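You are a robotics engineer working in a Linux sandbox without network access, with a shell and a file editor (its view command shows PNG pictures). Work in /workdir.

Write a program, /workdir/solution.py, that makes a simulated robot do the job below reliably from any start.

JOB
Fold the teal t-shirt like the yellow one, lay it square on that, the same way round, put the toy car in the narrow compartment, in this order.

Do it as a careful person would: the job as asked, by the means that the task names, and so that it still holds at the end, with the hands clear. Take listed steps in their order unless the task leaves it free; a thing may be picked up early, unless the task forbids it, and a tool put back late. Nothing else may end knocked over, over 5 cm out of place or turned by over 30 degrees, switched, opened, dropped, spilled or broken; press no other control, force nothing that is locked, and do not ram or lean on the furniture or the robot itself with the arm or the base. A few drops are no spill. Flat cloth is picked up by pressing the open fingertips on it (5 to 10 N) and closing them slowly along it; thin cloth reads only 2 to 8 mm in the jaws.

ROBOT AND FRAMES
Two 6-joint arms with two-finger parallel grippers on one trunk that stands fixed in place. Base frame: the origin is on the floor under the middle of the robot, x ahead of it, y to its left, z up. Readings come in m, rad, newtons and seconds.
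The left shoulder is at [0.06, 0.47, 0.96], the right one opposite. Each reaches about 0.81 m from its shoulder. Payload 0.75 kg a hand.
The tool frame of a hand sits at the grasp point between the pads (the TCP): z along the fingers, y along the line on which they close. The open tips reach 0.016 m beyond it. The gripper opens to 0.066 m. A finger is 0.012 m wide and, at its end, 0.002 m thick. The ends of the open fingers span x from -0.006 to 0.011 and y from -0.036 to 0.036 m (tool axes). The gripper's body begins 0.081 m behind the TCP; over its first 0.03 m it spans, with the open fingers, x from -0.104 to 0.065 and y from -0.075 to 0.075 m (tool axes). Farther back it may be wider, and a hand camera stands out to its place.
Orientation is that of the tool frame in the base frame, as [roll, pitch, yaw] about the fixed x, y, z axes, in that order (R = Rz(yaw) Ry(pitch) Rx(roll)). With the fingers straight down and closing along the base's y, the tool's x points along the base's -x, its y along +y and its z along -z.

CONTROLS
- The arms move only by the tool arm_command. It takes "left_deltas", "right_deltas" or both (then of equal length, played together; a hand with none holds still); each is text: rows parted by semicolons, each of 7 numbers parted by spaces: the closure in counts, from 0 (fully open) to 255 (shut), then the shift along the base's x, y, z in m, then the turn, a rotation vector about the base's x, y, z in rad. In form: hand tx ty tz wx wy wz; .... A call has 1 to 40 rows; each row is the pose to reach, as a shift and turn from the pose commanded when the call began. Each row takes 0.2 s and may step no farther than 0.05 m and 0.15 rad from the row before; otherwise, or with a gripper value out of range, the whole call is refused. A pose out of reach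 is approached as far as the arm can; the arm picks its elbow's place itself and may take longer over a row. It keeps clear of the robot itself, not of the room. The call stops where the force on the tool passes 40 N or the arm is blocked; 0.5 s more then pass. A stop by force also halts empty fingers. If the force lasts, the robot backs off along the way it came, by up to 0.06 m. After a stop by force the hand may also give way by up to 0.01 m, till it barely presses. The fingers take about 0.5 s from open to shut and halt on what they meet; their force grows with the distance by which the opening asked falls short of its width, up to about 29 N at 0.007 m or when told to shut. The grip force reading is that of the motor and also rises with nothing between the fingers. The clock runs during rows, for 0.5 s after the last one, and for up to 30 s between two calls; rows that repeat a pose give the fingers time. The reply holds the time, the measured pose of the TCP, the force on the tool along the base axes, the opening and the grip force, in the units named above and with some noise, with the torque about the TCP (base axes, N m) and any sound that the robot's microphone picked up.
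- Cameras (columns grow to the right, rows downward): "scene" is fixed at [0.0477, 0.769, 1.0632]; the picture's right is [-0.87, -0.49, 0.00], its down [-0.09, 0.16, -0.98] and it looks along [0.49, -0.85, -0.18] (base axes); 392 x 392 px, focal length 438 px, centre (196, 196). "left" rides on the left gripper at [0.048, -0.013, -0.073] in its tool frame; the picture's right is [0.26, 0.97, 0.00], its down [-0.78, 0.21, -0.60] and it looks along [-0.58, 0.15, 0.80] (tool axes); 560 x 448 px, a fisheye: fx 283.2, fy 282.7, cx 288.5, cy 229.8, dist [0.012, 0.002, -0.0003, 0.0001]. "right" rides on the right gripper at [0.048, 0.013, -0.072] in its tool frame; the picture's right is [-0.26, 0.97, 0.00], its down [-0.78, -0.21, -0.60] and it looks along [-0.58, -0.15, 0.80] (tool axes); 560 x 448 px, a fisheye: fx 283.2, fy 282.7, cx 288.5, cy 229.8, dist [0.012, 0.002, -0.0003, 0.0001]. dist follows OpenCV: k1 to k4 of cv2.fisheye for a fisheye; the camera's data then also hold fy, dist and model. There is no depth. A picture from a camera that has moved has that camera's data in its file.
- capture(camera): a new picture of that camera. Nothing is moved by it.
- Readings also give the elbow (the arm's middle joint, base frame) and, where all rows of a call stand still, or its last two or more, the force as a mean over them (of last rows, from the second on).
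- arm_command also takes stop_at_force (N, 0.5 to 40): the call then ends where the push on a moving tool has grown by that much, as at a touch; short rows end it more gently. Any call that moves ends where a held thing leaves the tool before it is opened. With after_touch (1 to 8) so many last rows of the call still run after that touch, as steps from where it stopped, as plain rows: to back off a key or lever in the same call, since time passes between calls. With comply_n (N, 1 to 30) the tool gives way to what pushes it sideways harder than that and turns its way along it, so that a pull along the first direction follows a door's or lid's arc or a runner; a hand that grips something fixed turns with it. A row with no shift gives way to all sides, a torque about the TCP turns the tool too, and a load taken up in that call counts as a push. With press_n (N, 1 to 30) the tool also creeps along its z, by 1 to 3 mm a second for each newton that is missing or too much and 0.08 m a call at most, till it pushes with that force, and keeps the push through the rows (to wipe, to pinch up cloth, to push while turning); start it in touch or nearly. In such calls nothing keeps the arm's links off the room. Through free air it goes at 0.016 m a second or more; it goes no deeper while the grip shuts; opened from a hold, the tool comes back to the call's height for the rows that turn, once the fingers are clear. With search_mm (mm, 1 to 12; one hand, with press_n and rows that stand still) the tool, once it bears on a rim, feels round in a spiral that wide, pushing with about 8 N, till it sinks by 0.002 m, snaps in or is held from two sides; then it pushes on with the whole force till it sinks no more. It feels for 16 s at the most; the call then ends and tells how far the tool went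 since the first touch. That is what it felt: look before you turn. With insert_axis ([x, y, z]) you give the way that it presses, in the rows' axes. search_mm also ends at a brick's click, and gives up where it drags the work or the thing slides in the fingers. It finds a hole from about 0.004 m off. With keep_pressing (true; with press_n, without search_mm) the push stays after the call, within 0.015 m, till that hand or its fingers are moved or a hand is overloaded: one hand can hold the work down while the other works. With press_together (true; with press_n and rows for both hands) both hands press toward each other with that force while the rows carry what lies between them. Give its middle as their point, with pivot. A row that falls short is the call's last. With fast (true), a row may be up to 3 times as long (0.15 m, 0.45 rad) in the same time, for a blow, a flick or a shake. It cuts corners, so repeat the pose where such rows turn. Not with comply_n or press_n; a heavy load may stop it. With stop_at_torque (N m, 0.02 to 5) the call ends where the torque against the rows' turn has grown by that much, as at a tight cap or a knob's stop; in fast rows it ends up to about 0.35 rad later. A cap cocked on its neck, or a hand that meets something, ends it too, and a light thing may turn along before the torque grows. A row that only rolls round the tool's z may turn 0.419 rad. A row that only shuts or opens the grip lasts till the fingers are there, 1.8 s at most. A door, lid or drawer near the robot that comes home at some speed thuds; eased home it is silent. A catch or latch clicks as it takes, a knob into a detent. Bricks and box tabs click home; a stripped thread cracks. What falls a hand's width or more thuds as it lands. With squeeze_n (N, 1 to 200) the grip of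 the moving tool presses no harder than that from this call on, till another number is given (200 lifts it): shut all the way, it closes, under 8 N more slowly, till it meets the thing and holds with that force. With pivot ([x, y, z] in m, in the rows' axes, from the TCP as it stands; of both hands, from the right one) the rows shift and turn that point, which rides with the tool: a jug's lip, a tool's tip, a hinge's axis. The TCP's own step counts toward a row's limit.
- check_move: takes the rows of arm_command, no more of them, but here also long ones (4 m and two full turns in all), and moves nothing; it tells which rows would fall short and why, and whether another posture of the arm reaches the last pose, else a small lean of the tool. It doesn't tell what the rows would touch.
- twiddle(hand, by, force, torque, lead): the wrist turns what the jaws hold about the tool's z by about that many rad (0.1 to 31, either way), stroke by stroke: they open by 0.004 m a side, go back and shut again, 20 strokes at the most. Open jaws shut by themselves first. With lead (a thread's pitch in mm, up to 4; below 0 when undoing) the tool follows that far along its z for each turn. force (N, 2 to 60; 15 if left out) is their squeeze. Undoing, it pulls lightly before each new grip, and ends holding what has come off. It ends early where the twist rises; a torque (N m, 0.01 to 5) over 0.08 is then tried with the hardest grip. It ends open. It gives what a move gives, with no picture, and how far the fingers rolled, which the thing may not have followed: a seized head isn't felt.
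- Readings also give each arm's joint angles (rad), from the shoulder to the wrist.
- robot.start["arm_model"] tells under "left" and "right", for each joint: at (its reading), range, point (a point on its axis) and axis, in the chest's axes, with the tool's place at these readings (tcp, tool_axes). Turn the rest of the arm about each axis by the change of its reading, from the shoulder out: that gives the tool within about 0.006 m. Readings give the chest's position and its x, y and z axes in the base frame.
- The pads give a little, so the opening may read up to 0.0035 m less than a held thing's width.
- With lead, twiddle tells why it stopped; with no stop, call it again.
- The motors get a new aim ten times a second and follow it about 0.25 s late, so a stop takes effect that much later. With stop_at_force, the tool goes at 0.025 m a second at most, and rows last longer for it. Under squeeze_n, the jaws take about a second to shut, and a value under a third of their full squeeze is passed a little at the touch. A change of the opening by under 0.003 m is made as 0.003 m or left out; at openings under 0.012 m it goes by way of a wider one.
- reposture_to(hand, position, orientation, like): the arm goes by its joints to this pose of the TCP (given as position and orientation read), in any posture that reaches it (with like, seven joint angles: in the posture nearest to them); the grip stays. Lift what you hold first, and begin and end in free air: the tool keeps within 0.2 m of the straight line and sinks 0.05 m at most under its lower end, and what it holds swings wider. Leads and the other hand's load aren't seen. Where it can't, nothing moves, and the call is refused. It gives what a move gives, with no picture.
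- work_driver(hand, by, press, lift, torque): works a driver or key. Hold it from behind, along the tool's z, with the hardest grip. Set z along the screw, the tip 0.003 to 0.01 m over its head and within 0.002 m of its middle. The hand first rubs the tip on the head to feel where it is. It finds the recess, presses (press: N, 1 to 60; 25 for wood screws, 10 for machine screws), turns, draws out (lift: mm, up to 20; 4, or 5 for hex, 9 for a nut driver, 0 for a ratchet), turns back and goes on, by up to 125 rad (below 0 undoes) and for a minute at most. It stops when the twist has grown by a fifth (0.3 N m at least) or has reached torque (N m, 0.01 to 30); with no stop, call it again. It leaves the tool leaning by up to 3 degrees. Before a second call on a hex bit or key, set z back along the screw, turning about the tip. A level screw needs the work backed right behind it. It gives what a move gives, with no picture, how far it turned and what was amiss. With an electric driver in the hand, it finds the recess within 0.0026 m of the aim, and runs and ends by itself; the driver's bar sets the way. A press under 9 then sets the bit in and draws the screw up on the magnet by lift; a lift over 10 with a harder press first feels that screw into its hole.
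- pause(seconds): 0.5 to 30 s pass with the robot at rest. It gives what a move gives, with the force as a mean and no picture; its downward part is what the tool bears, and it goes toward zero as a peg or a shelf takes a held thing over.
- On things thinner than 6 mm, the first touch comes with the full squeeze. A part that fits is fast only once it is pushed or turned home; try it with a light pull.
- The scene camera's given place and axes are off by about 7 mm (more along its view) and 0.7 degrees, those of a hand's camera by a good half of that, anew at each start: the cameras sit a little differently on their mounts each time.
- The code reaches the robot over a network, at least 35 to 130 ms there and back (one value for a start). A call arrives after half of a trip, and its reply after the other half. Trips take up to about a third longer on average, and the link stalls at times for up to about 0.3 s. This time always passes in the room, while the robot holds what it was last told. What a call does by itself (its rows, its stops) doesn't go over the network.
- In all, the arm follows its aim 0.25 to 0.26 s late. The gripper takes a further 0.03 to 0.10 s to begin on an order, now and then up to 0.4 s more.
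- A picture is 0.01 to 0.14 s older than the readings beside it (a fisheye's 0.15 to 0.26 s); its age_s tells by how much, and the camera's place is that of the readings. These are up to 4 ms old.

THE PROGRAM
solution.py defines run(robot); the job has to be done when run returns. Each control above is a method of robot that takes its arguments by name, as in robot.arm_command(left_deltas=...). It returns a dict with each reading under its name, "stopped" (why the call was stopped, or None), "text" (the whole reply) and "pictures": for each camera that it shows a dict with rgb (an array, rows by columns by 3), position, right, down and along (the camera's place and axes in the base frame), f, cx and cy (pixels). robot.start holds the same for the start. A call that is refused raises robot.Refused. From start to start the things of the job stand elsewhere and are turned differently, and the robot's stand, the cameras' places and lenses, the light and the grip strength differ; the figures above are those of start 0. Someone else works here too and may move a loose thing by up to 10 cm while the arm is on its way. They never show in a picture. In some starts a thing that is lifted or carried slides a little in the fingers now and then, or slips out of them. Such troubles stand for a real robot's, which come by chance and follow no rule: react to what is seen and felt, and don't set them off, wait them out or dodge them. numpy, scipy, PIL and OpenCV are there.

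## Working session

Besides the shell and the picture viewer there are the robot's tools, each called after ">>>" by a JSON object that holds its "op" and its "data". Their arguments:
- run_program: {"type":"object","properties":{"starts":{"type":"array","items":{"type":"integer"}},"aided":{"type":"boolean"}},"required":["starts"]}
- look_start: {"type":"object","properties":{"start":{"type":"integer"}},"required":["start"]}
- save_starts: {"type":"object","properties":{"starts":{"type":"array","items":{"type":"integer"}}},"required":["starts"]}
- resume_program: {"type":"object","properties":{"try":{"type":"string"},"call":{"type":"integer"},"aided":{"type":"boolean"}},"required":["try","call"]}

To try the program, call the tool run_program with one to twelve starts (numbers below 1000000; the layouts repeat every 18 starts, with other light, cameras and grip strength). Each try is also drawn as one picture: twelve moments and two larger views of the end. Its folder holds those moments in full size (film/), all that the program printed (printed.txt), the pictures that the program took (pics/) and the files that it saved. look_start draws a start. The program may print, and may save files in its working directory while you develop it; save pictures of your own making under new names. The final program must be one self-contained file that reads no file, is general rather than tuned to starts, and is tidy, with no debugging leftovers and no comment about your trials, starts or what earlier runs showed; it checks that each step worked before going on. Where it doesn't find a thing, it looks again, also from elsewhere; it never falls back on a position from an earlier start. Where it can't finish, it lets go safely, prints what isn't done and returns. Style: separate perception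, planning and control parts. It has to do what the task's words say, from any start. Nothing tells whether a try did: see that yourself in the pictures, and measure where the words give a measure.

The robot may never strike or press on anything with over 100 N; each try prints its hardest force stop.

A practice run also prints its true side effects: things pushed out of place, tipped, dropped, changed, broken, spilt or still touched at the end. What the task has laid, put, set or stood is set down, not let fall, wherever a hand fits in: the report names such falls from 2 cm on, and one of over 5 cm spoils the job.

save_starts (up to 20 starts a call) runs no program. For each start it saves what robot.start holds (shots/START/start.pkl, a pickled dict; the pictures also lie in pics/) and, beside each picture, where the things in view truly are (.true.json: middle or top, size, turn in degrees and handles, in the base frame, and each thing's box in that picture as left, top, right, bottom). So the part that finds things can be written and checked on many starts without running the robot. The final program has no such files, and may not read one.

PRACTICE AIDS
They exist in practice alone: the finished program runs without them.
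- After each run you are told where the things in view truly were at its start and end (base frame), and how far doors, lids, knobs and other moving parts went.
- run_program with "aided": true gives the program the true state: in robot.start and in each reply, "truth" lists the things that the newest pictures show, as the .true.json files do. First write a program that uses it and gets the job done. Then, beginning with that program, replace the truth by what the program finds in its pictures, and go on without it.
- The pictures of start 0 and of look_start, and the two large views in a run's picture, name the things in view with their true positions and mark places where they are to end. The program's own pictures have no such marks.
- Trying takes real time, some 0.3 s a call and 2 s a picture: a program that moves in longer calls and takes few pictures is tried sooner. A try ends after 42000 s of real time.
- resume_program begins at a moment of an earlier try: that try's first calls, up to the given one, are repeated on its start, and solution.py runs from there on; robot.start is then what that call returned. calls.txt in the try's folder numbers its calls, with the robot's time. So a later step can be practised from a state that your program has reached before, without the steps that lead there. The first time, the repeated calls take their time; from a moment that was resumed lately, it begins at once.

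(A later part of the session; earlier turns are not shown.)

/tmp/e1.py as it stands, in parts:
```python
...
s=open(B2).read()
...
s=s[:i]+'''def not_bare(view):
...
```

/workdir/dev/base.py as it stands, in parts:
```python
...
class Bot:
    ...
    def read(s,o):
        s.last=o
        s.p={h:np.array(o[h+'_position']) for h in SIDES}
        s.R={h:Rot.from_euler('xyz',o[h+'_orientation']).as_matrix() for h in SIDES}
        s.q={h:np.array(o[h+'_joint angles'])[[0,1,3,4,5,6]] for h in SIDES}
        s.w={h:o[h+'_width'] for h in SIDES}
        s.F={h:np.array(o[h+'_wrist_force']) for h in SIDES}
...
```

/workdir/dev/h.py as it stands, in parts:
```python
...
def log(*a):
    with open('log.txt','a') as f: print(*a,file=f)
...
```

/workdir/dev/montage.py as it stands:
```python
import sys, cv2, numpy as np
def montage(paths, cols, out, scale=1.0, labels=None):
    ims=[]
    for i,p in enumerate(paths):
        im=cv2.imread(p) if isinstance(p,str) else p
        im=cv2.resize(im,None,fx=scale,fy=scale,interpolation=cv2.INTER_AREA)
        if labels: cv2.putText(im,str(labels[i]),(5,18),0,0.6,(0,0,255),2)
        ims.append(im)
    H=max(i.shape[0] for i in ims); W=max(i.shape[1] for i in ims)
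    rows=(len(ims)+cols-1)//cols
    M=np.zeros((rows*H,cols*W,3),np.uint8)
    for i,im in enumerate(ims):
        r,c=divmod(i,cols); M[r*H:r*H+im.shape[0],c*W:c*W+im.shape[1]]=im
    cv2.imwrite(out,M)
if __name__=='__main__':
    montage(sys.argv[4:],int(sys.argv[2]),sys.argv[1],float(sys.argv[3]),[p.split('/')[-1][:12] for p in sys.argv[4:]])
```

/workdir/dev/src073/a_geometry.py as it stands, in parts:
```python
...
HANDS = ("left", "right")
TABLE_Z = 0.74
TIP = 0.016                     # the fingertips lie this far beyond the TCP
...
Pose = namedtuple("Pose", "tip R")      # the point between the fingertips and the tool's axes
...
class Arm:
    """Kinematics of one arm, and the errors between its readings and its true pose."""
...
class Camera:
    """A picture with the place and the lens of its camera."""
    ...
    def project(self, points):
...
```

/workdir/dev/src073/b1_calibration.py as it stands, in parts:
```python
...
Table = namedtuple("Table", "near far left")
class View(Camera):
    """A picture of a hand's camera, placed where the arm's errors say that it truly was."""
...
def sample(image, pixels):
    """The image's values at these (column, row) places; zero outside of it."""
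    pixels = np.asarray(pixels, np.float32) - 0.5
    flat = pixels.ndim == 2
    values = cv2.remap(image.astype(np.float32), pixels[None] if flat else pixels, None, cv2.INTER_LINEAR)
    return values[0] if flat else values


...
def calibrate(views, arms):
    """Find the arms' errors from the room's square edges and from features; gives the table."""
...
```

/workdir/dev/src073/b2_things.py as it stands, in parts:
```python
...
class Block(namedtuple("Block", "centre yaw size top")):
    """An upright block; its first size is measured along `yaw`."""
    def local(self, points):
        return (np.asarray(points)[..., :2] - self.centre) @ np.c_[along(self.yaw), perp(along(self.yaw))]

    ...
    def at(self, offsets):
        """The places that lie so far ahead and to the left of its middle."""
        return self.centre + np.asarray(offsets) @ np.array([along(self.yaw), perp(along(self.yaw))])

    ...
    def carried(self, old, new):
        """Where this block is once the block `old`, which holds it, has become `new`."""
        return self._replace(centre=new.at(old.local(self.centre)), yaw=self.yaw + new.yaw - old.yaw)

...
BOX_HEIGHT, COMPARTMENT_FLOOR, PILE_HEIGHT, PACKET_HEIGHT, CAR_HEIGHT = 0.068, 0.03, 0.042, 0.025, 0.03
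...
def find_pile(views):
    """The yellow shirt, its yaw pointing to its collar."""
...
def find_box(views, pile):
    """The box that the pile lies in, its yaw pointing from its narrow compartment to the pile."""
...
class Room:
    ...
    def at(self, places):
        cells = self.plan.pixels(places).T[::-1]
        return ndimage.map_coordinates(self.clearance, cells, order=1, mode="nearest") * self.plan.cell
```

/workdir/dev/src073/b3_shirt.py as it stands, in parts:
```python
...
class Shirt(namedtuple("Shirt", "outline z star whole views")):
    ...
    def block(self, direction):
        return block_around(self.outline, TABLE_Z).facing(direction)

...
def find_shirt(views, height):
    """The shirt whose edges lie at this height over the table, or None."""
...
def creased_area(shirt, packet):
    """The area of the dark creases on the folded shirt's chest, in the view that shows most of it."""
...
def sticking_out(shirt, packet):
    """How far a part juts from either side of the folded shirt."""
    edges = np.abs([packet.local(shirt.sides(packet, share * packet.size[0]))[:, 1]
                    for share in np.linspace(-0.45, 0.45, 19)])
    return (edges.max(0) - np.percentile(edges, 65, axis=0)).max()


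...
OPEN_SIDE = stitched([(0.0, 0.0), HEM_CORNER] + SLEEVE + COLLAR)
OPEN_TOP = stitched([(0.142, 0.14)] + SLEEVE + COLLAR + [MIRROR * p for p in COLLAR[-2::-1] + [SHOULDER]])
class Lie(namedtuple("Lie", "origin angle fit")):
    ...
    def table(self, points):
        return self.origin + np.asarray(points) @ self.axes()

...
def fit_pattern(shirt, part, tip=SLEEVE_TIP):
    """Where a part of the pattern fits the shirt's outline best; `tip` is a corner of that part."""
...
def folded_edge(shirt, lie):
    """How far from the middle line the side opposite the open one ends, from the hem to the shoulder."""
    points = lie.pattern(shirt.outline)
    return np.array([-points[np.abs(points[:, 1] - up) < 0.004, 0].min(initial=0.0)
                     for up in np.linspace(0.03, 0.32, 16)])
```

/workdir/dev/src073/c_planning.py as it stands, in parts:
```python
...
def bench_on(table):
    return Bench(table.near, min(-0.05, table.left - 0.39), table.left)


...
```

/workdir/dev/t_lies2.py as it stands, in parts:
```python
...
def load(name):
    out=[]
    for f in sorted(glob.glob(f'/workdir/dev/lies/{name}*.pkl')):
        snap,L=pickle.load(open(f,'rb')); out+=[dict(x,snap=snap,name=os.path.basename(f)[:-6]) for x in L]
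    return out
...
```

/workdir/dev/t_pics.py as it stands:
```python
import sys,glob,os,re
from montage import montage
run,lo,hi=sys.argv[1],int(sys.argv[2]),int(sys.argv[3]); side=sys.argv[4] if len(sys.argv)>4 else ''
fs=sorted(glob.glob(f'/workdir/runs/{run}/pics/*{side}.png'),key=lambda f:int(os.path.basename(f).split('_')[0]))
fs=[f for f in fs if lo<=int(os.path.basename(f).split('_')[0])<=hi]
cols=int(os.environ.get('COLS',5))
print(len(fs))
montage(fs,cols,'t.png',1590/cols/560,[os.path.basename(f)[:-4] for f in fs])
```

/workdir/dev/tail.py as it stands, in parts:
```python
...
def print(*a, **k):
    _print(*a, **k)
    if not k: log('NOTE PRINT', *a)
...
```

```bash
cd /workdir/dev; cat ../src/b2_things.py; cat t_end.py
```

```text
# =====================================================================================
# Perception: the things on the table
# =====================================================================================

class Block(namedtuple("Block", "centre yaw size top")):
    """An upright block; its first size is measured along `yaw`."""

    def local(self, points):
        return (np.asarray(points)[..., :2] - self.centre) @ np.c_[along(self.yaw), perp(along(self.yaw))]

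    def distance(self, points):
        """How far points lie outside of its outline, seen from above."""
        beyond = np.abs(self.local(points)) - np.asarray(self.size) / 2
        return np.linalg.norm(np.maximum(beyond, 0), axis=-1) + np.minimum(beyond.max(-1), 0)

    def at(self, offsets):
        """The places that lie so far ahead and to the left of its middle."""
        return self.centre + np.asarray(offsets) @ np.array([along(self.yaw), perp(along(self.yaw))])

    def corners(self):
        return self.at(np.array([(1, 1), (1, -1), (-1, -1), (-1, 1)]) * self.size / 2)

    def outline(self):
        return np.linspace(self.corners(), np.roll(self.corners(), 1, 0), 24).reshape(-1, 2)

    def offset(self, other):
        """How far its corners lie from those of another block, at most."""
        return np.linalg.norm(self.corners() - other.corners(), axis=1).max()

    def carried(self, old, new):
        """Where this block is once the block `old`, which holds it, has become `new`."""
        return self._replace(centre=new.at(old.local(self.centre)), yaw=self.yaw + new.yaw - old.yaw)

    def facing(self, direction):
        """The same block, with the one of its four yaws that is nearest to the direction."""
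        quarters = int(np.round(wrap(direction - self.yaw) / (np.pi / 2)))
        size = np.asarray(self.size)[::-1] if quarters % 2 else self.size
        return self._replace(yaw=wrap(self.yaw + quarters * np.pi / 2), size=size)


COLOURS = {     # bounds on log(red / green) and log(blue / green), the table being grey
    "teal": (-3.0, -0.3, -0.08, 0.28),
    "pink": (0.15, 0.62, 0.055, 0.4),
    "red": (0.62, 3.0, -0.06, 0.3),
    "yellow": (-0.1, 0.22, -3.0, -0.33),
}


def coloured(view, name):
    red, blue = np.log(view.colour[..., 0] / view.colour[..., 1]), np.log(view.colour[..., 2] / view.colour[..., 1])
    low_red, high_red, low_blue, high_blue = COLOURS[name]
    return (low_red < red) & (red < high_red) & (low_blue < blue) & (blue < high_blue)


class Plan:
    """A map of a level plane, seen from above."""

    def __init__(self, z, low=(0.1, -0.75), high=(1.1, 0.7), cell=0.004):
        self.low, self.cell = np.array(low, float), cell
        x, y = np.meshgrid(np.arange(low[0], high[0], cell), np.arange(low[1], high[1], cell))
        self.points = np.dstack([x, y, np.full_like(x, z)])

    def places(self, pixels):
        return self.low + np.asarray(pixels) * self.cell

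    def pixels(self, places):
        return (np.asarray(places)[..., :2] - self.low) / self.cell

    def blend(self, views, image_of):
        """The mean of the views' images on this plane, steep and near views counting most."""
        total, weights = 0.0, 0.0
        for view in views:
            pixels = view.project(self.points)
            steepness = (view.p[2] - self.points[..., 2]) / np.linalg.norm(self.points - view.p, axis=2)
            weight = (sample(~view.hidden, pixels) > 0.99) * np.maximum(steepness, 0) ** 4
            total, weights = total + weight * sample(image_of(view), pixels), weights + weight
        return total / np.maximum(weights, 1e-6), weights > 0.01

    def filled(self, outline):
        mask = np.zeros(self.points.shape[:2], np.uint8)
        return cv2.fillPoly(mask, [np.int32(np.round(self.pixels(outline)))], 1)

    def patches(self, mask, least_area):
        """The outlines of the mask's patches, the largest first."""
        outlines = cv2.findContours(mask.astype(np.uint8), cv2.RETR_EXTERNAL, cv2.CHAIN_APPROX_NONE)[0]
        return [self.places(outline[:, 0]) for outline in sorted(outlines, key=cv2.contourArea, reverse=True)
                if cv2.contourArea(outline) * self.cell ** 2 > least_area]


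def block_around(points, top):
    centre, size, angle = cv2.minAreaRect(np.float32(points))
    return Block(np.array(centre), rad(angle), np.array(size), top)


def coloured_patches(views, names, top, least_area):
    """The outlines of the patches that show these colours at a height."""
    plan = Plan(top)
    share, _ = plan.blend(views, lambda view: sum(coloured(view, name) for name in names))
    return plan.patches(cv2.morphologyEx((share > 0.55).astype(np.uint8), cv2.MORPH_CLOSE, disc(3)), least_area)


def coloured_blocks(views, names, top, least_area):
    return [block_around(outline, top) for outline in coloured_patches(views, names, top, least_area)]


def outline_rays(view, names, near, bottom):
    """The rays along the outline of the coloured thing that the rough block `near` stands for."""
    mask = sum(coloured(view, name) for name in names).astype(np.uint8)
    mask = cv2.morphologyEx(cv2.morphologyEx(mask, cv2.MORPH_CLOSE, disc(2)), cv2.MORPH_OPEN, disc(1))
    outlines = cv2.findContours(mask, cv2.RETR_EXTERNAL, cv2.CHAIN_APPROX_NONE)[0]
    pixels = np.concatenate([outline[:, 0] for outline in outlines if len(outline) > 30] + [np.zeros((0, 2))]) + 0.5
    rays = view.rays(pixels)
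    pixels = pixels[(rays[:, 2] < -0.3) & (np.abs(block_misfit(near, bottom, view.p, rays)) < 0.02)]
    if len(pixels) < 20:
        return np.zeros((0, 3))
    hull = cv2.convexHull(np.float32(view.on_plane(pixels, near.top)[:, :2]))
    depth = np.array([cv2.pointPolygonTest(hull, tuple(p), True) for p in view.on_plane(pixels, near.top)[:, :2]])
    visible = cv2.erode((~view.hidden).astype(np.uint8), disc(3), borderValue=0)
    return view.rays(spread(pixels[(depth < 0.003) & (sample(visible, pixels) > 0.5)], 80))


def block_misfit(block, bottom, origin, rays):
    """How far rays pass outside of a block."""
    heights = np.linspace(bottom, block.top, 5)[:, None]
    places = origin + rays * ((heights - origin[2]) / np.minimum(rays[:, 2], -0.01))[..., None]
    return block.distance(places).min(0) * np.abs(rays[:, 2])


def fit_block(views, names, guess, bottom=TABLE_Z):
    """The block whose outline fits the coloured thing's in all the views."""
    outlines = [(view.p, outline_rays(view, names, guess, bottom)) for view in views]
    if sum(len(rays) for _, rays in outlines) < 30:
        return guess
    x = start = np.r_[guess.centre, guess.yaw, guess.size, guess.top]
    leeway = np.array([0.02, 0.02, 0.3, 0.02, 0.02, 0.002])

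    def residuals(x, scale):
        block = Block(x[:2], x[2], x[3:5], x[5])
        misfits = np.concatenate([block_misfit(block, bottom, *outline) for outline in outlines])
        return np.r_[0.3 * softened(misfits / scale), (x - start) / leeway]

    for scale in (0.006, 0.002):
        x = least_squares(residuals, x, args=(scale,), x_scale=leeway, max_nfev=20).x
    return Block(x[:2], x[2], x[3:5], x[5])


def star_centre(views, outline, height):
    """The middle of the white print on the shirt within this outline, or None."""
    plan = Plan(height, outline.min(0) - 0.02, outline.max(0) + 0.02, 0.002)
    white, _ = plan.blend(views, lambda view: (np.abs(np.log(view.colour / view.colour[..., 1:2])).max(2) < 0.2)
                          & (view.colour[..., 1] > 0.6))
    stars = plan.patches((white > 0.5) & (cv2.erode(plan.filled(outline), disc(6)) > 0), 0.0001)
    return stars[0].mean(0) if stars else None


BOX_HEIGHT, COMPARTMENT_FLOOR, PILE_HEIGHT, PACKET_HEIGHT, CAR_HEIGHT = 0.068, 0.03, 0.042, 0.025, 0.03
CAR_BODY, CAR_SIZE = (0.067, 0.024), (0.074, 0.041)


def find_pile(views):
    """The yellow shirt, its yaw pointing to its collar."""
    top = TABLE_Z + PILE_HEIGHT
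    blocks = coloured_blocks(views, ["yellow"], top, 0.015)
    if not blocks:
        return None
    steep = sorted(views, key=lambda view: unit(np.append(blocks[0].centre, top) - view.p)[2])
    pile = fit_block(steep[:3], ["yellow"], blocks[0], top - 0.012)
    star = star_centre(views, pile.corners(), top)
    return None if star is None else pile.facing(heading(pile.centre - star))


def find_box(views, pile):
    """The box that the pile lies in, its yaw pointing from its narrow compartment to the pile."""
    top = TABLE_Z + BOX_HEIGHT
    filled = [block for block in coloured_blocks(views, ["pink", "yellow", "teal"], top, 0.03)
              if block.distance(pile.centre) < 0]
    walls = [patch for patch in coloured_patches(views, ["pink"], top, 0.0005)
             if filled and filled[0].distance(patch.mean(0)) < 0]
    if not walls:
        return None
    box = fit_block(views, ["pink"], fit_block(views, ["pink"], block_around(np.concatenate(walls), top)))
    lengthwise = along(box.yaw + np.argmax(box.size) * np.pi / 2)
    return box.facing(heading(lengthwise * np.sign(lengthwise @ along(pile.yaw))))


def find_compartment(views, box, pile):
    """The narrow compartment: it lies between the box's end and the bright top of the divider."""
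    plan = Plan(box.top, box.centre - 0.2, box.centre + 0.2, 0.002)
    brightness, seen = plan.blend(views, lambda view: view.colour[..., 2] * coloured(view, "pink"))
    local = box.local(plan.points)
    inside = seen & (np.abs(local[..., 1]) < 0.4 * box.size[1])
    widths = 2 * box.local(pile.centre)[0] + np.arange(-0.016, 0.025, 0.002)
    profile = np.array([brightness[inside & (np.abs(local[..., 0] + box.size[0] / 2 - width) < 0.0015)].mean()
                        for width in widths])
    width = widths[np.argmax(profile - ndimage.grey_opening(profile, 7))]
    return Block(box.at(((width - box.size[0]) / 2, 0)), box.yaw, np.array([width, box.size[1]]) - 0.006, box.top)


def find_car(views, floor=0.0):
    """The red thing of the toy car's size that stands at this height, its yaw pointing along it."""
    cars = []
    for block in coloured_blocks(views, ["red"], TABLE_Z + floor + CAR_HEIGHT, 0.0008):
        block = fit_block(views, ["red"], block, TABLE_Z + floor + 0.008)
        cars.append(block.facing(block.yaw + np.argmax(block.size) * np.pi / 2))
    car = min(cars, key=lambda car: dist(car.size, CAR_BODY), default=None)
    return car._replace(size=np.array(CAR_SIZE)) if car and dist(car.size, CAR_BODY) < 0.022 else None


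def not_bare(view):
    """Where the picture shows something other than the plain table top."""
    shade = np.log(view.colour)
    contrast = cv2.morphologyEx(cv2.GaussianBlur(shade, (0, 0), 1.0), cv2.MORPH_GRADIENT, disc(3)).max(2)
    return ((np.abs(shade - shade[..., 1:2]).max(2) > 0.1) | (np.abs(shade[..., 1]) > 0.45)
            | (contrast > max(0.12, 2 * np.median(contrast))))


class Room:
    """A map of how far places on the table lie from all things but those of the job."""

    def __init__(self, views, table, things):
        self.plan = Plan(TABLE_Z + 0.01, (table.near + 0.02, -0.7), (table.far - 0.02, table.left - 0.02))
        share, seen = self.plan.blend(views, not_bare)
        apart = np.min([thing.distance(self.plan.points) for thing in things], 0) > 0.025
        taken = (((share > 0.5) | ~seen) & apart).astype(np.uint8)
        for operation, radius in ((cv2.MORPH_CLOSE, 5), (cv2.MORPH_OPEN, 3), (cv2.MORPH_CLOSE, 12)):
            taken = cv2.morphologyEx(taken, operation, disc(radius))
        self.clearance = ndimage.distance_transform_edt(taken == 0)

    def at(self, places):
        cells = self.plan.pixels(places).T[::-1]
        return ndimage.map_coordinates(self.clearance, cells, order=1, mode="nearest") * self.plan.cell
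from h import *
from runviews import runviews
src=open('/workdir/dev/tail.py').read(); exec(src[src.index('def thaw'):src.index('class Proxy')])
ims=[];lab=[]
for d in sorted(glob.glob('/workdir/runs/'+sys.argv[1]+'*')):
    run=os.path.basename(d); L=open(d+'/log.txt').read().splitlines()
    k=[i for i,l in enumerate(L) if 'STEP stow_car' in l]
    if not k: print(run,'no stow'); continue
    ids=[int(l.split()[1]) for l in L[k[-1]:] if l.startswith('  shot')]
    arms,V,S=runviews(run,ids); J=thaw(pickle.load(open(d+'/snaps.pkl','rb'))[-1]['job']); pile=J['pile']; box=J['box']
    h=PILE_HEIGHT+PACKET_HEIGHT; sh=find_shirt(V[:2],h); b=sh.block(pile.yaw); loc=pile.local(sh.outline)
    print(run,'size',b.size.round(3),'turn',round(np.degrees(b.yaw-pile.yaw)),'edges mm (fold,right | collar,left)',((np.abs([loc.min(0),loc.max(0)])-[0.0995,0.09])*1000).round().astype(int).tolist(),'star',pile.local(sh.star).round(3),'out',round(sticking_out(sh,b),3),'crease',round(creased_area(sh,b)*1e6))
    g=np.stack(np.meshgrid(np.arange(0.14,-0.2,-0.001),np.arange(0.13,-0.13,-0.001),indexing='ij'),-1); P=np.dstack([pile.at(g),np.full(g.shape[:2],TABLE_Z+h)])
    v=max(V,key=lambda v:(sample(~v.hidden,v.project(P))>0.99)[30:260].sum()); px=v.project(P)
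    im=np.dstack([sample(v.rgb[...,c],px) for c in (2,1,0)]).astype(np.uint8).copy()
    cv2.rectangle(im,(40,40),(220,240),(0,0,255),1); ims.append(im); lab.append(run[9:])
montage(ims,6,'/workdir/dev/t.png',1,lab)
```

>>> {"op": "save_starts", "data": {"starts": [200,201,202,203,204,205,206,207,208,209,210,211]}}

```text
shots/200: start.pkl, pics/000_scene.true.json, pics/000_right.true.json, pics/000_left.true.json
shots/201: start.pkl, pics/000_scene.true.json, pics/000_right.true.json, pics/000_left.true.json
shots/202: start.pkl, pics/000_scene.true.json, pics/000_right.true.json, pics/000_left.true.json
shots/203: start.pkl, pics/000_scene.true.json, pics/000_right.true.json, pics/000_left.true.json
shots/204: start.pkl, pics/000_scene.true.json, pics/000_right.true.json, pics/000_left.true.json
shots/205: start.pkl, pics/000_scene.true.json, pics/000_right.true.json, pics/000_left.true.json
shots/206: start.pkl, pics/000_scene.true.json, pics/000_right.true.json, pics/000_left.true.json
shots/207: start.pkl, pics/000_scene.true.json, pics/000_right.true.json, pics/000_left.true.json
shots/208: start.pkl, pics/000_scene.true.json, pics/000_right.true.json, pics/000_left.true.json
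shots/209: start.pkl, pics/000_scene.true.json, pics/000_right.true.json, pics/000_left.true.json
shots/210: start.pkl, pics/000_scene.true.json, pics/000_right.true.json, pics/000_left.true.json
shots/211: start.pkl, pics/000_scene.true.json, pics/000_right.true.json, pics/000_left.true.json
```

```bash
cd /workdir/dev; cat > clean.py <<'E'
"""offline views of a clean run (needs shots/START/start.pkl)"""
from h import *
import json
class Clean:
    def __init__(s,run):
        s.dir=f'/workdir/runs/{run}'; n=run.split('start')[1]
        st=pickle.load(open(f'/workdir/shots/{n}/start.pkl','rb')); chest=np.array(st['chest position'])
        s.arms={h:Arm(st['arm_model'][h],chest) for h in HANDS}; s.mount={}
        for h in HANDS:
            R=Rotation.from_euler('xyz',st[h+'_orientation']).as_matrix(); c=Camera(st['pictures'][h])
            s.mount[h]=(R.T@(c.p-st[h+'_position']),R.T@c.R)
        s.files=sorted((int(os.path.basename(f).split('_')[0]),os.path.basename(f)[:-4].split('_')[1],f) for f in glob.glob(s.dir+'/pics/*.png') if not os.path.basename(f).startswith('000'))
        cf=f'/workdir/cal/clean_{run}.pkl'
        if not os.path.exists(cf):
            V=[s.view(x[0]) for x in s.files[:16]]; T=calibrate(V,list(s.arms.values()))
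            pickle.dump((tuple(T),{h:s.arms[h].errors for h in HANDS}),open(cf,'wb'))
        T,E=pickle.load(open(cf,'rb')); s.table=Table(*T); s.bench=bench_on(s.table)
        for h in HANDS: s.arms[h].errors=E[h]
    def view(s,i):
        _,h,f=next(x for x in s.files if x[0]==i)
        pic=json.load(open(f[:-4]+'.json')); pic['rgb']=cv2.imread(f)[...,::-1].copy(); c=Camera(pic)
        p,M=s.mount[h]; R=c.R@M.T; read=Pose(c.p-R@p+TIP*R[:,2],R)
        v=View(pic,s.arms[h],read); v.side=h; v.no=i; return v
def ortho(v,block,h,ahead=(0.14,-0.2),across=0.13,cell=0.001):
    g=np.stack(np.meshgrid(np.arange(ahead[0],ahead[1],-cell),np.arange(across,-across,-cell),indexing='ij'),-1); P=np.dstack([block.at(g),np.full(g.shape[:2],TABLE_Z+h)]); px=v.project(P)
    return np.dstack([sample(v.rgb[...,c],px) for c in (2,1,0)]).astype(np.uint8).copy(),(sample(~v.hidden,px)>0.99)
E
cat > t_cend.py <<'E'
from clean import *
ims=[];lab=[]
for d_ in sorted(glob.glob('/workdir/runs/'+sys.argv[1]+'*')):
    run=os.path.basename(d_); c=Clean(run); h=PILE_HEIGHT+PACKET_HEIGHT
    right=[x[0] for x in c.files if x[1]=='right' and x[0]>34]
    if 'Not done' in open(d_+'/printed.txt').read(): print(run,'not done'); continue
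    V=[c.view(i) for i in right[-3:]]
    S=[c.view(x[0]) for x in c.files[:16]]; pile0=find_pile(S); box0=find_box(S,pile0)
    pile=pile0
    box=find_box(V[:2],pile0); pile=pile0.carried(box0,box)
    sh=find_shirt(V[:2],h); b=sh.block(pile.yaw); loc=pile.local(sh.outline)
    print(run,'near',round(c.table.near,3),'size',b.size.round(3),'turn',round(np.degrees(b.yaw-pile.yaw)),'edges mm (fold,right | collar,left)',((np.abs([loc.min(0),loc.max(0)])-[0.0995,0.09])*1000).round().astype(int).tolist(),'star',pile.local(sh.star).round(3),'out',round(sticking_out(sh,b),3),'crease',round(creased_area(sh,b)*1e6),flush=True)
    im=max((ortho(v,pile,h) for v in V),key=lambda x:x[1][30:260].sum())[0]
    cv2.rectangle(im,(40,40),(220,240),(0,0,255),1); ims.append(im); lab.append(run[9:])
montage(ims,6,'/workdir/dev/t.png',1,lab)
E
time python3 t_cend.py 073_
```

```text
073_start200 near 0.283 size [0.183 0.18 ] turn 1 edges mm (fold,right | collar,left) [[-12, -6], [-5, 6]] star [-0.018 -0.004] out 0.003 crease 0
073_start201 near 0.235 size [0.183 0.186] turn -1 edges mm (fold,right | collar,left) [[-11, 7], [-3, -1]] star [-0.014 -0.01 ] out 0.008 crease 0
073_start202 near 0.335 size [0.187 0.185] turn 4 edges mm (fold,right | collar,left) [[-9, 9], [-6, 0]] star [-0.009 -0.002] out 0.009 crease 0
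073_start203 near 0.236 size [0.187 0.174] turn -1 edges mm (fold,right | collar,left) [[-6, -14], [-6, 9]] star [-0.027 -0.005] out 0.004 crease 0
073_start204 near 0.233 size [0.189 0.173] turn -2 edges mm (fold,right | collar,left) [[1, -5], [-10, -1]] star [-0.025 -0.005] out 0.004 crease 0
073_start205 near 0.282 size [0.183 0.18 ] turn -4 edges mm (fold,right | collar,left) [[-16, 9], [2, -8]] star [-0.005 -0.009] out 0.003 crease 0
073_start206 near 0.336 size [0.19  0.189] turn 2 edges mm (fold,right | collar,left) [[-4, -4], [-3, 12]] star [-0.011 -0.009] out 0.004 crease 0
073_start207 near 0.286 size [0.19  0.181] turn 3 edges mm (fold,right | collar,left) [[-10, -1], [3, 4]] star [-0.007  0.002] out 0.004 crease 16
073_start208 near 0.334 size [0.183 0.161] turn -1 edges mm (fold,right | collar,left) [[-15, -18], [0, 0]] star [-0.013  0.009] out 0.009 crease 3
073_start209 not done
073_start210 near 0.231 size [0.181 0.176] turn -1 edges mm (fold,right | collar,left) [[-6, -15], [-10, 12]] star [-0.018  0.007] out 0.003 crease 3
073_start211 near 0.333 size [0.199 0.197] turn -1 edges mm (fold,right | collar,left) [[7, 0], [-7, 18]] star [-0.023 -0.001] out 0.004 crease 0
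real	4m8.879s
user	4m41.627s
sys	0m2.553s
```

View /workdir/dev/t.png

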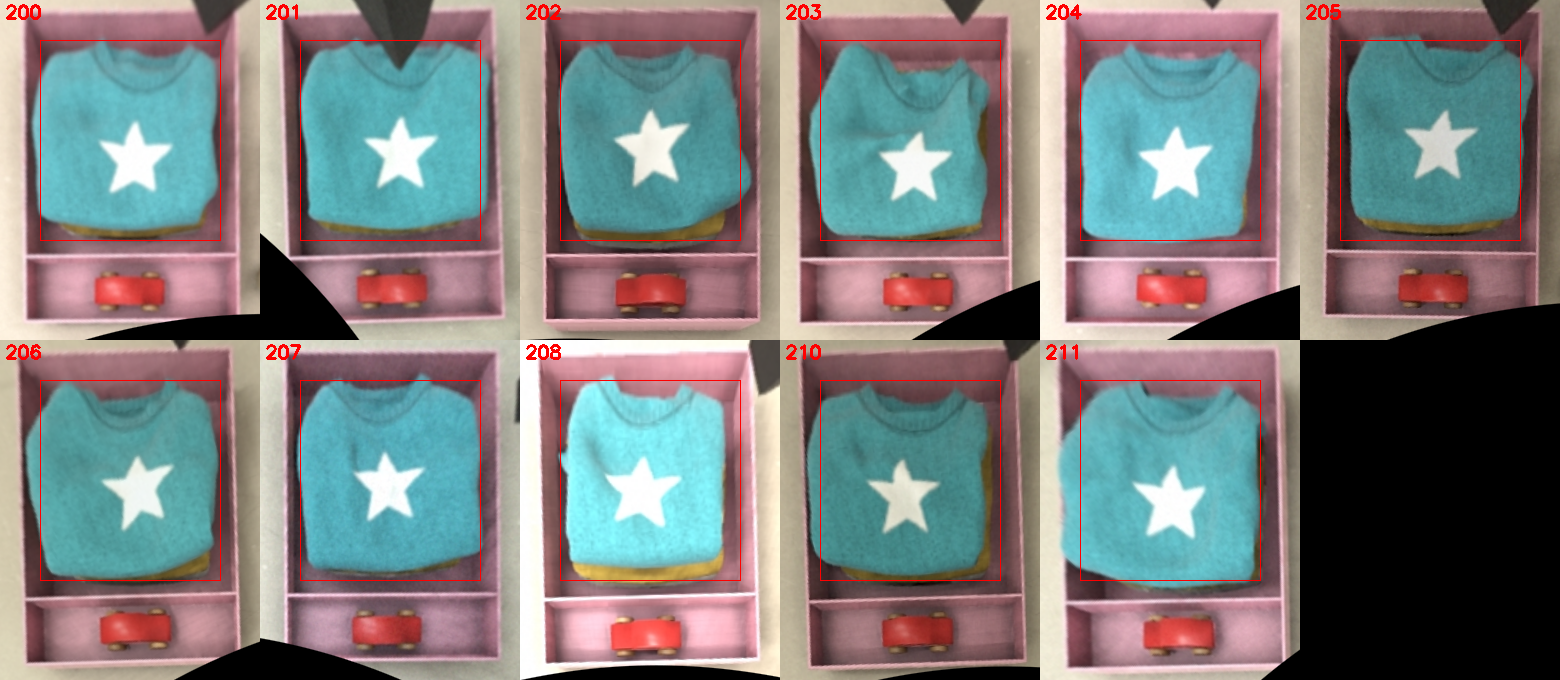

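```bash
cd /workdir/dev; cat > t_x.py <<'E'
from clean import *
c=Clean('073_start209'); print(c.table,c.bench)
S=[c.view(x[0]) for x in c.files[:16]]; pile0=find_pile(S); box0=find_box(S,pile0)
V=[c.view(i) for i in (200,203)]; pile=find_pile(V); print(pile, pile0)
for ids,h in (((153,156),0.018),((192,195),0.018),((216,219),0.067),((223,226),0.067),((229,232),0.067)):
    V=[c.view(i) for i in ids]; sh=find_shirt(V,h); b=sh.block(pile.yaw if h>0.05 else 0); loc=pile.local(sh.outline)
    print(ids,b, sh.whole, b.local(sh.star),((np.abs([loc.min(0),loc.max(0)])-[0.0995,0.09])*1000).round())
ims=[]
for i in (216,219,223,226,229,232):
    im=ortho(c.view(i),pile,0.067)[0]; cv2.rectangle(im,(40,40),(220,240),(0,0,255),1); ims.append(im)
montage(ims,6,'t.png')
E
python3 t_x.py
```

```text
Table(near=np.float64(0.3815466733149233), far=np.float64(1.0435006104925593), left=np.float64(0.4217426556673943)) Bench(near=np.float64(0.3815466733149233), right=-0.05, left=np.float64(0.4217426556673943))
Block(centre=array([ 0.4601, -0.2014]), yaw=np.float64(0.32610253635534514), size=array([0.1773, 0.161 ]), top=np.float64(0.7819989709268407)) Block(centre=array([ 0.7371, -0.3273]), yaw=np.float64(-0.45108718247678325), size=array([0.1711, 0.156 ]), top=np.float64(0.782116970582614))
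(153, 156) Block(centre=array([0.4932, 0.1251]), yaw=np.float64(0.028689551988394513), size=array([0.184 , 0.1708]), top=0.74) True [-0.0253 -0.0014] [[-72. 109.]
 [141. 304.]]
(192, 195) Block(centre=array([0.4931, 0.1261]), yaw=np.float64(0.01940889123968592), size=array([0.1833, 0.1706]), top=0.74) True [-0.0252 -0.0026] [[-72. 109.]
 [142. 304.]]
(216, 219) Block(centre=array([ 0.4652, -0.1975]), yaw=np.float64(0.3838375130400262), size=array([0.1731, 0.1733]), top=0.74) True [-0.0266  0.0028] [[-19.  -4.]
 [ -5.   1.]]
(223, 226) Block(centre=array([ 0.4657, -0.1973]), yaw=np.float64(0.3924156547797124), size=array([0.1746, 0.1731]), top=0.74) True [-0.0277  0.0027] [[-19.  -4.]
 [ -4.   1.]]
(229, 232) Block(centre=array([ 0.4664, -0.1967]), yaw=np.float64(0.3897183053591391), size=array([0.1737, 0.1722]), top=0.74) True [-0.0285  0.0027] [[-20.  -4.]
 [ -3.   1.]]
```

View /workdir/dev/t.png

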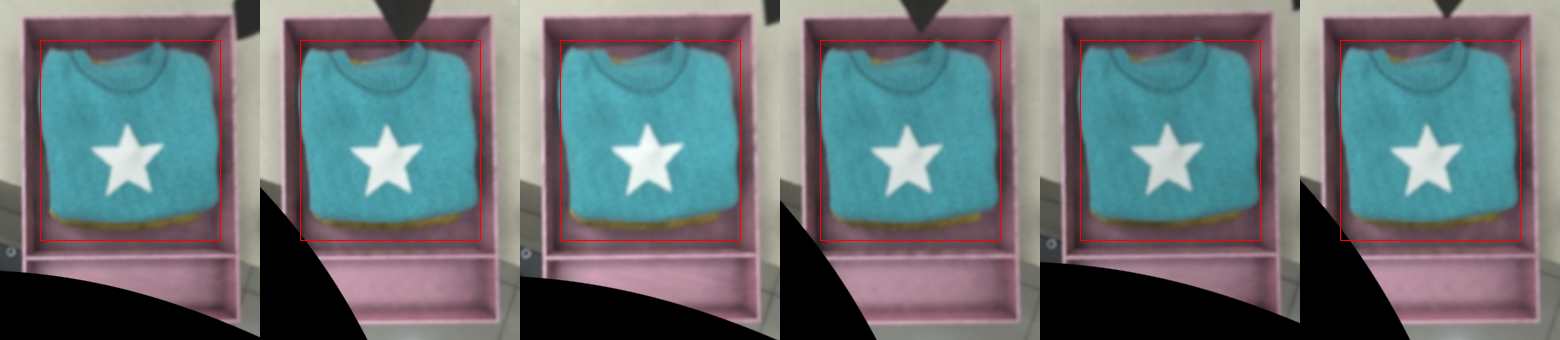

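```bash
cd /workdir/dev; cat > t_x.py <<'E'
from h import *
S=pickle.load(open('/workdir/runs/072_start137/log.pkl','rb'))
for t in S[-1]['truth']:
    if 'shirt' in t['name']: print(t)
E
python3 t_x.py; python3 t_pics.py 073_start209 298 700 left
```

```text
{'name': 'teal t-shirt', 'centre': [0.462, -0.203, 0.804], 'corners': [[0.361, -0.165, 0.803], [0.429, -0.309, 0.797], [0.564, -0.249, 0.797], [0.528, -0.101, 0.803]], 'top_z': 0.841, 'own_corners': [[0.508, -0.135, 0.797], [0.524, -0.185, 0.792], [0.478, -0.167, 0.797], [0.426, -0.191, 0.807]], 'lies_open': 0.25, 'neck': [0.548, -0.161, 0.788]}
{'name': 'folded yellow t-shirt', 'centre': [0.464, -0.202, 0.774], 'size': [0.18, 0.199, 0.02], 'yaw': -70.0, 'tilt': 0, 'foot_top_z': [0.764, 0.785]}
{'name': 'folded white t-shirt', 'centre': [0.463, -0.199, 0.754], 'size': [0.18, 0.199, 0.02], 'yaw': -70.0, 'tilt': 0, 'foot_top_z': [0.741, 0.766]}
40
```

View /workdir/dev/t.png

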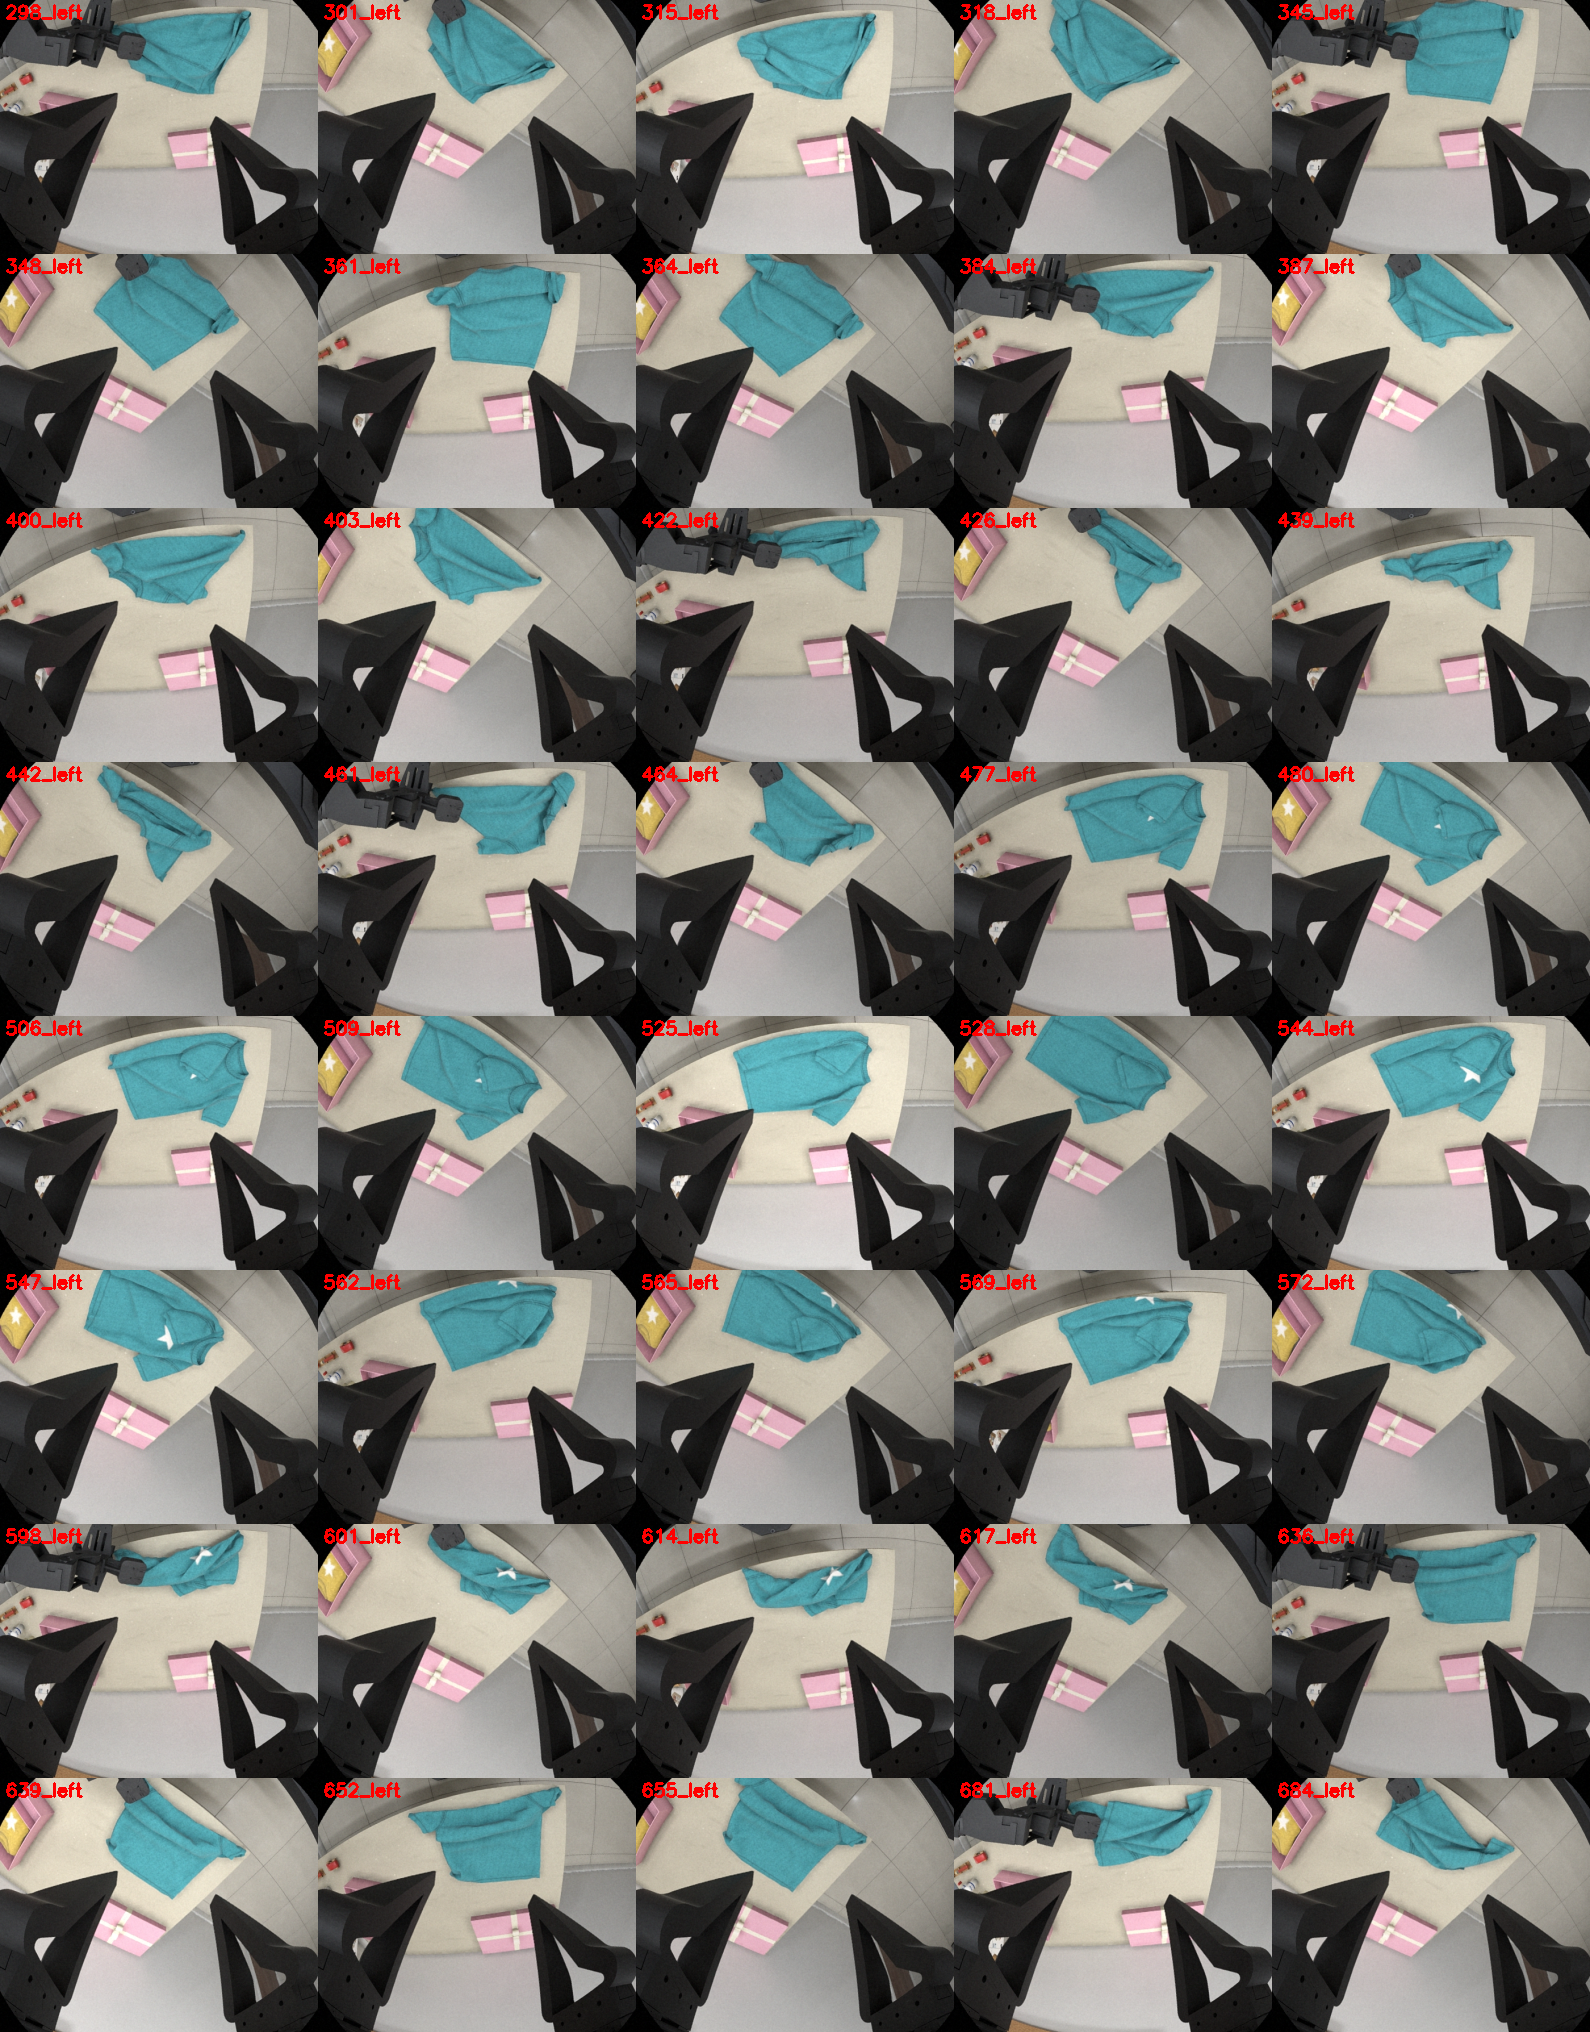

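```bash
cd /workdir/dev; cat > t_x.py <<'E'
from clean import *
c=Clean('073_start209')
L=[x[0] for x in c.files if x[1]=='left' and x[0]>280]
groups=[]
for i in L:
    if groups and i-groups[-1][-1]<=4 and len(groups[-1])<2: groups[-1].append(i)
    else: groups.append([i])
ims=[];lab=[]
for g in groups:
    V=[c.view(i) for i in g]; sh=find_shirt(V,0.004)
    if not sh: continue
    top,side=fit_pattern(sh,OPEN_TOP),fit_pattern(sh,OPEN_SIDE)
    print(g,'star',sh.star is not None,'top %.2f side %.2f'%(top.fit,side.fit),round(np.degrees(side.angle)),'folded %.3f'%np.median(folded_edge(sh,side)),flush=True)
    im=ortho(V[0],Block(np.array([0.5,0.17]),0,0,0),0.004,(0.3,-0.2),0.3,0.003)[0]; ims.append(im); lab.append(g[0])
montage(ims,8,'t.png',1,lab)
E
python3 t_x.py
```

```text
[298, 301] star False top 0.74 side 0.55 -172 folded 0.041
[315, 318] star False top 0.87 side 0.42 -153 folded 0.032
[345, 348] star False top 0.83 side 0.48 -150 folded 0.086
[361, 364] star False top 0.87 side 0.52 12 folded 0.106
[384, 387] star False top 0.67 side 0.49 -12 folded 0.000
[400, 403] star False top 0.79 side 0.50 -11 folded 0.000
[422, 426] star False top 0.73 side 0.52 118 folded 0.000
[439, 442] star False top 0.74 side 0.55 117 folded 0.000
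[461, 464] star False top 0.70 side 0.46 -52 folded 0.006
[477, 480] star False top 0.88 side 1.00 7 folded 0.087
[506, 509] star False top 0.88 side 1.00 7 folded 0.087
[525, 528] star False top 0.79 side 0.97 -1 folded 0.083
[544, 547] star True top 0.87 side 0.88 7 folded 0.084
[562, 565] star False top 0.71 side 0.57 -147 folded 0.058
[569, 572] star False top 0.69 side 0.58 -146 folded 0.062
[598, 601] star False top 0.74 side 0.60 -163 folded 0.000
[614, 617] star False top 0.76 side 0.55 15 folded 0.000
[636, 639] star False top 0.62 side 0.59 91 folded 0.133
[652, 655] star False top 0.52 side 0.49 -55 folded 0.070
[681, 684] star False top 0.78 side 0.55 -162 folded 0.000
[701, 704] star False top 0.76 side 0.49 -164 folded 0.000
[722, 725] star False top 0.74 side 0.57 -63 folded 0.061
[739, 742] star False top 0.71 side 0.49 -53 folded 0.055
[767, 771] star False top 0.69 side 0.45 -5 folded 0.000
[784, 787] star False top 0.71 side 0.42 -10 folded 0.000
[805] star True top 1.00 side 0.75 -57 folded 0.036
[818, 821] star False top 0.74 side 0.81 9 folded 0.062
[836, 839] star False top 0.62 side 0.87 16 folded 0.087
[855, 858] star False top 0.92 side 0.79 -9 folded 0.060
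[861, 864] star False top 0.91 side 0.79 -9 folded 0.060
[883, 886] star False top 0.75 side 0.69 29 folded 0.032
[899, 902] star False top 0.71 side 0.59 20 folded 0.005
[944, 947] star False top 0.69 side 0.44 -5 folded 0.025
[960, 963] star False top 0.71 side 0.55 -177 folded 0.029
[1014, 1017] star False top 0.71 side 0.55 144 folded 0.000
[1051, 1054] star False top 0.63 side 0.56 -52 folded 0.083
[1067, 1070] star False top 0.61 side 0.66 -51 folded 0.085
[1096, 1099] star False top 0.78 side 0.64 -165 folded 0.003
[1115, 1118] star False top 0.71 side 0.61 -167 folded 0.000
[1160, 1163] star False top 0.76 side 0.48 -49 folded 0.000
[1176, 1179] star False top 0.75 side 0.45 13 folded 0.000
[1213, 1216] star False top 0.70 side 0.59 -8 folded 0.000
[1229, 1232] star False top 0.58 side 0.62 -6 folded 0.000
[1274, 1277] star False top 0.77 side 0.45 -155 folded 0.000
[1290, 1293] star False top 0.56 side 0.56 172 folded 0.000
[1296] star False top 0.69 side 0.41 -166 folded 0.000
[1330] star True top 0.86 side 0.56 -64 folded 0.011
[1342, 1345] star False top 0.78 side 0.76 12 folded 0.066
```

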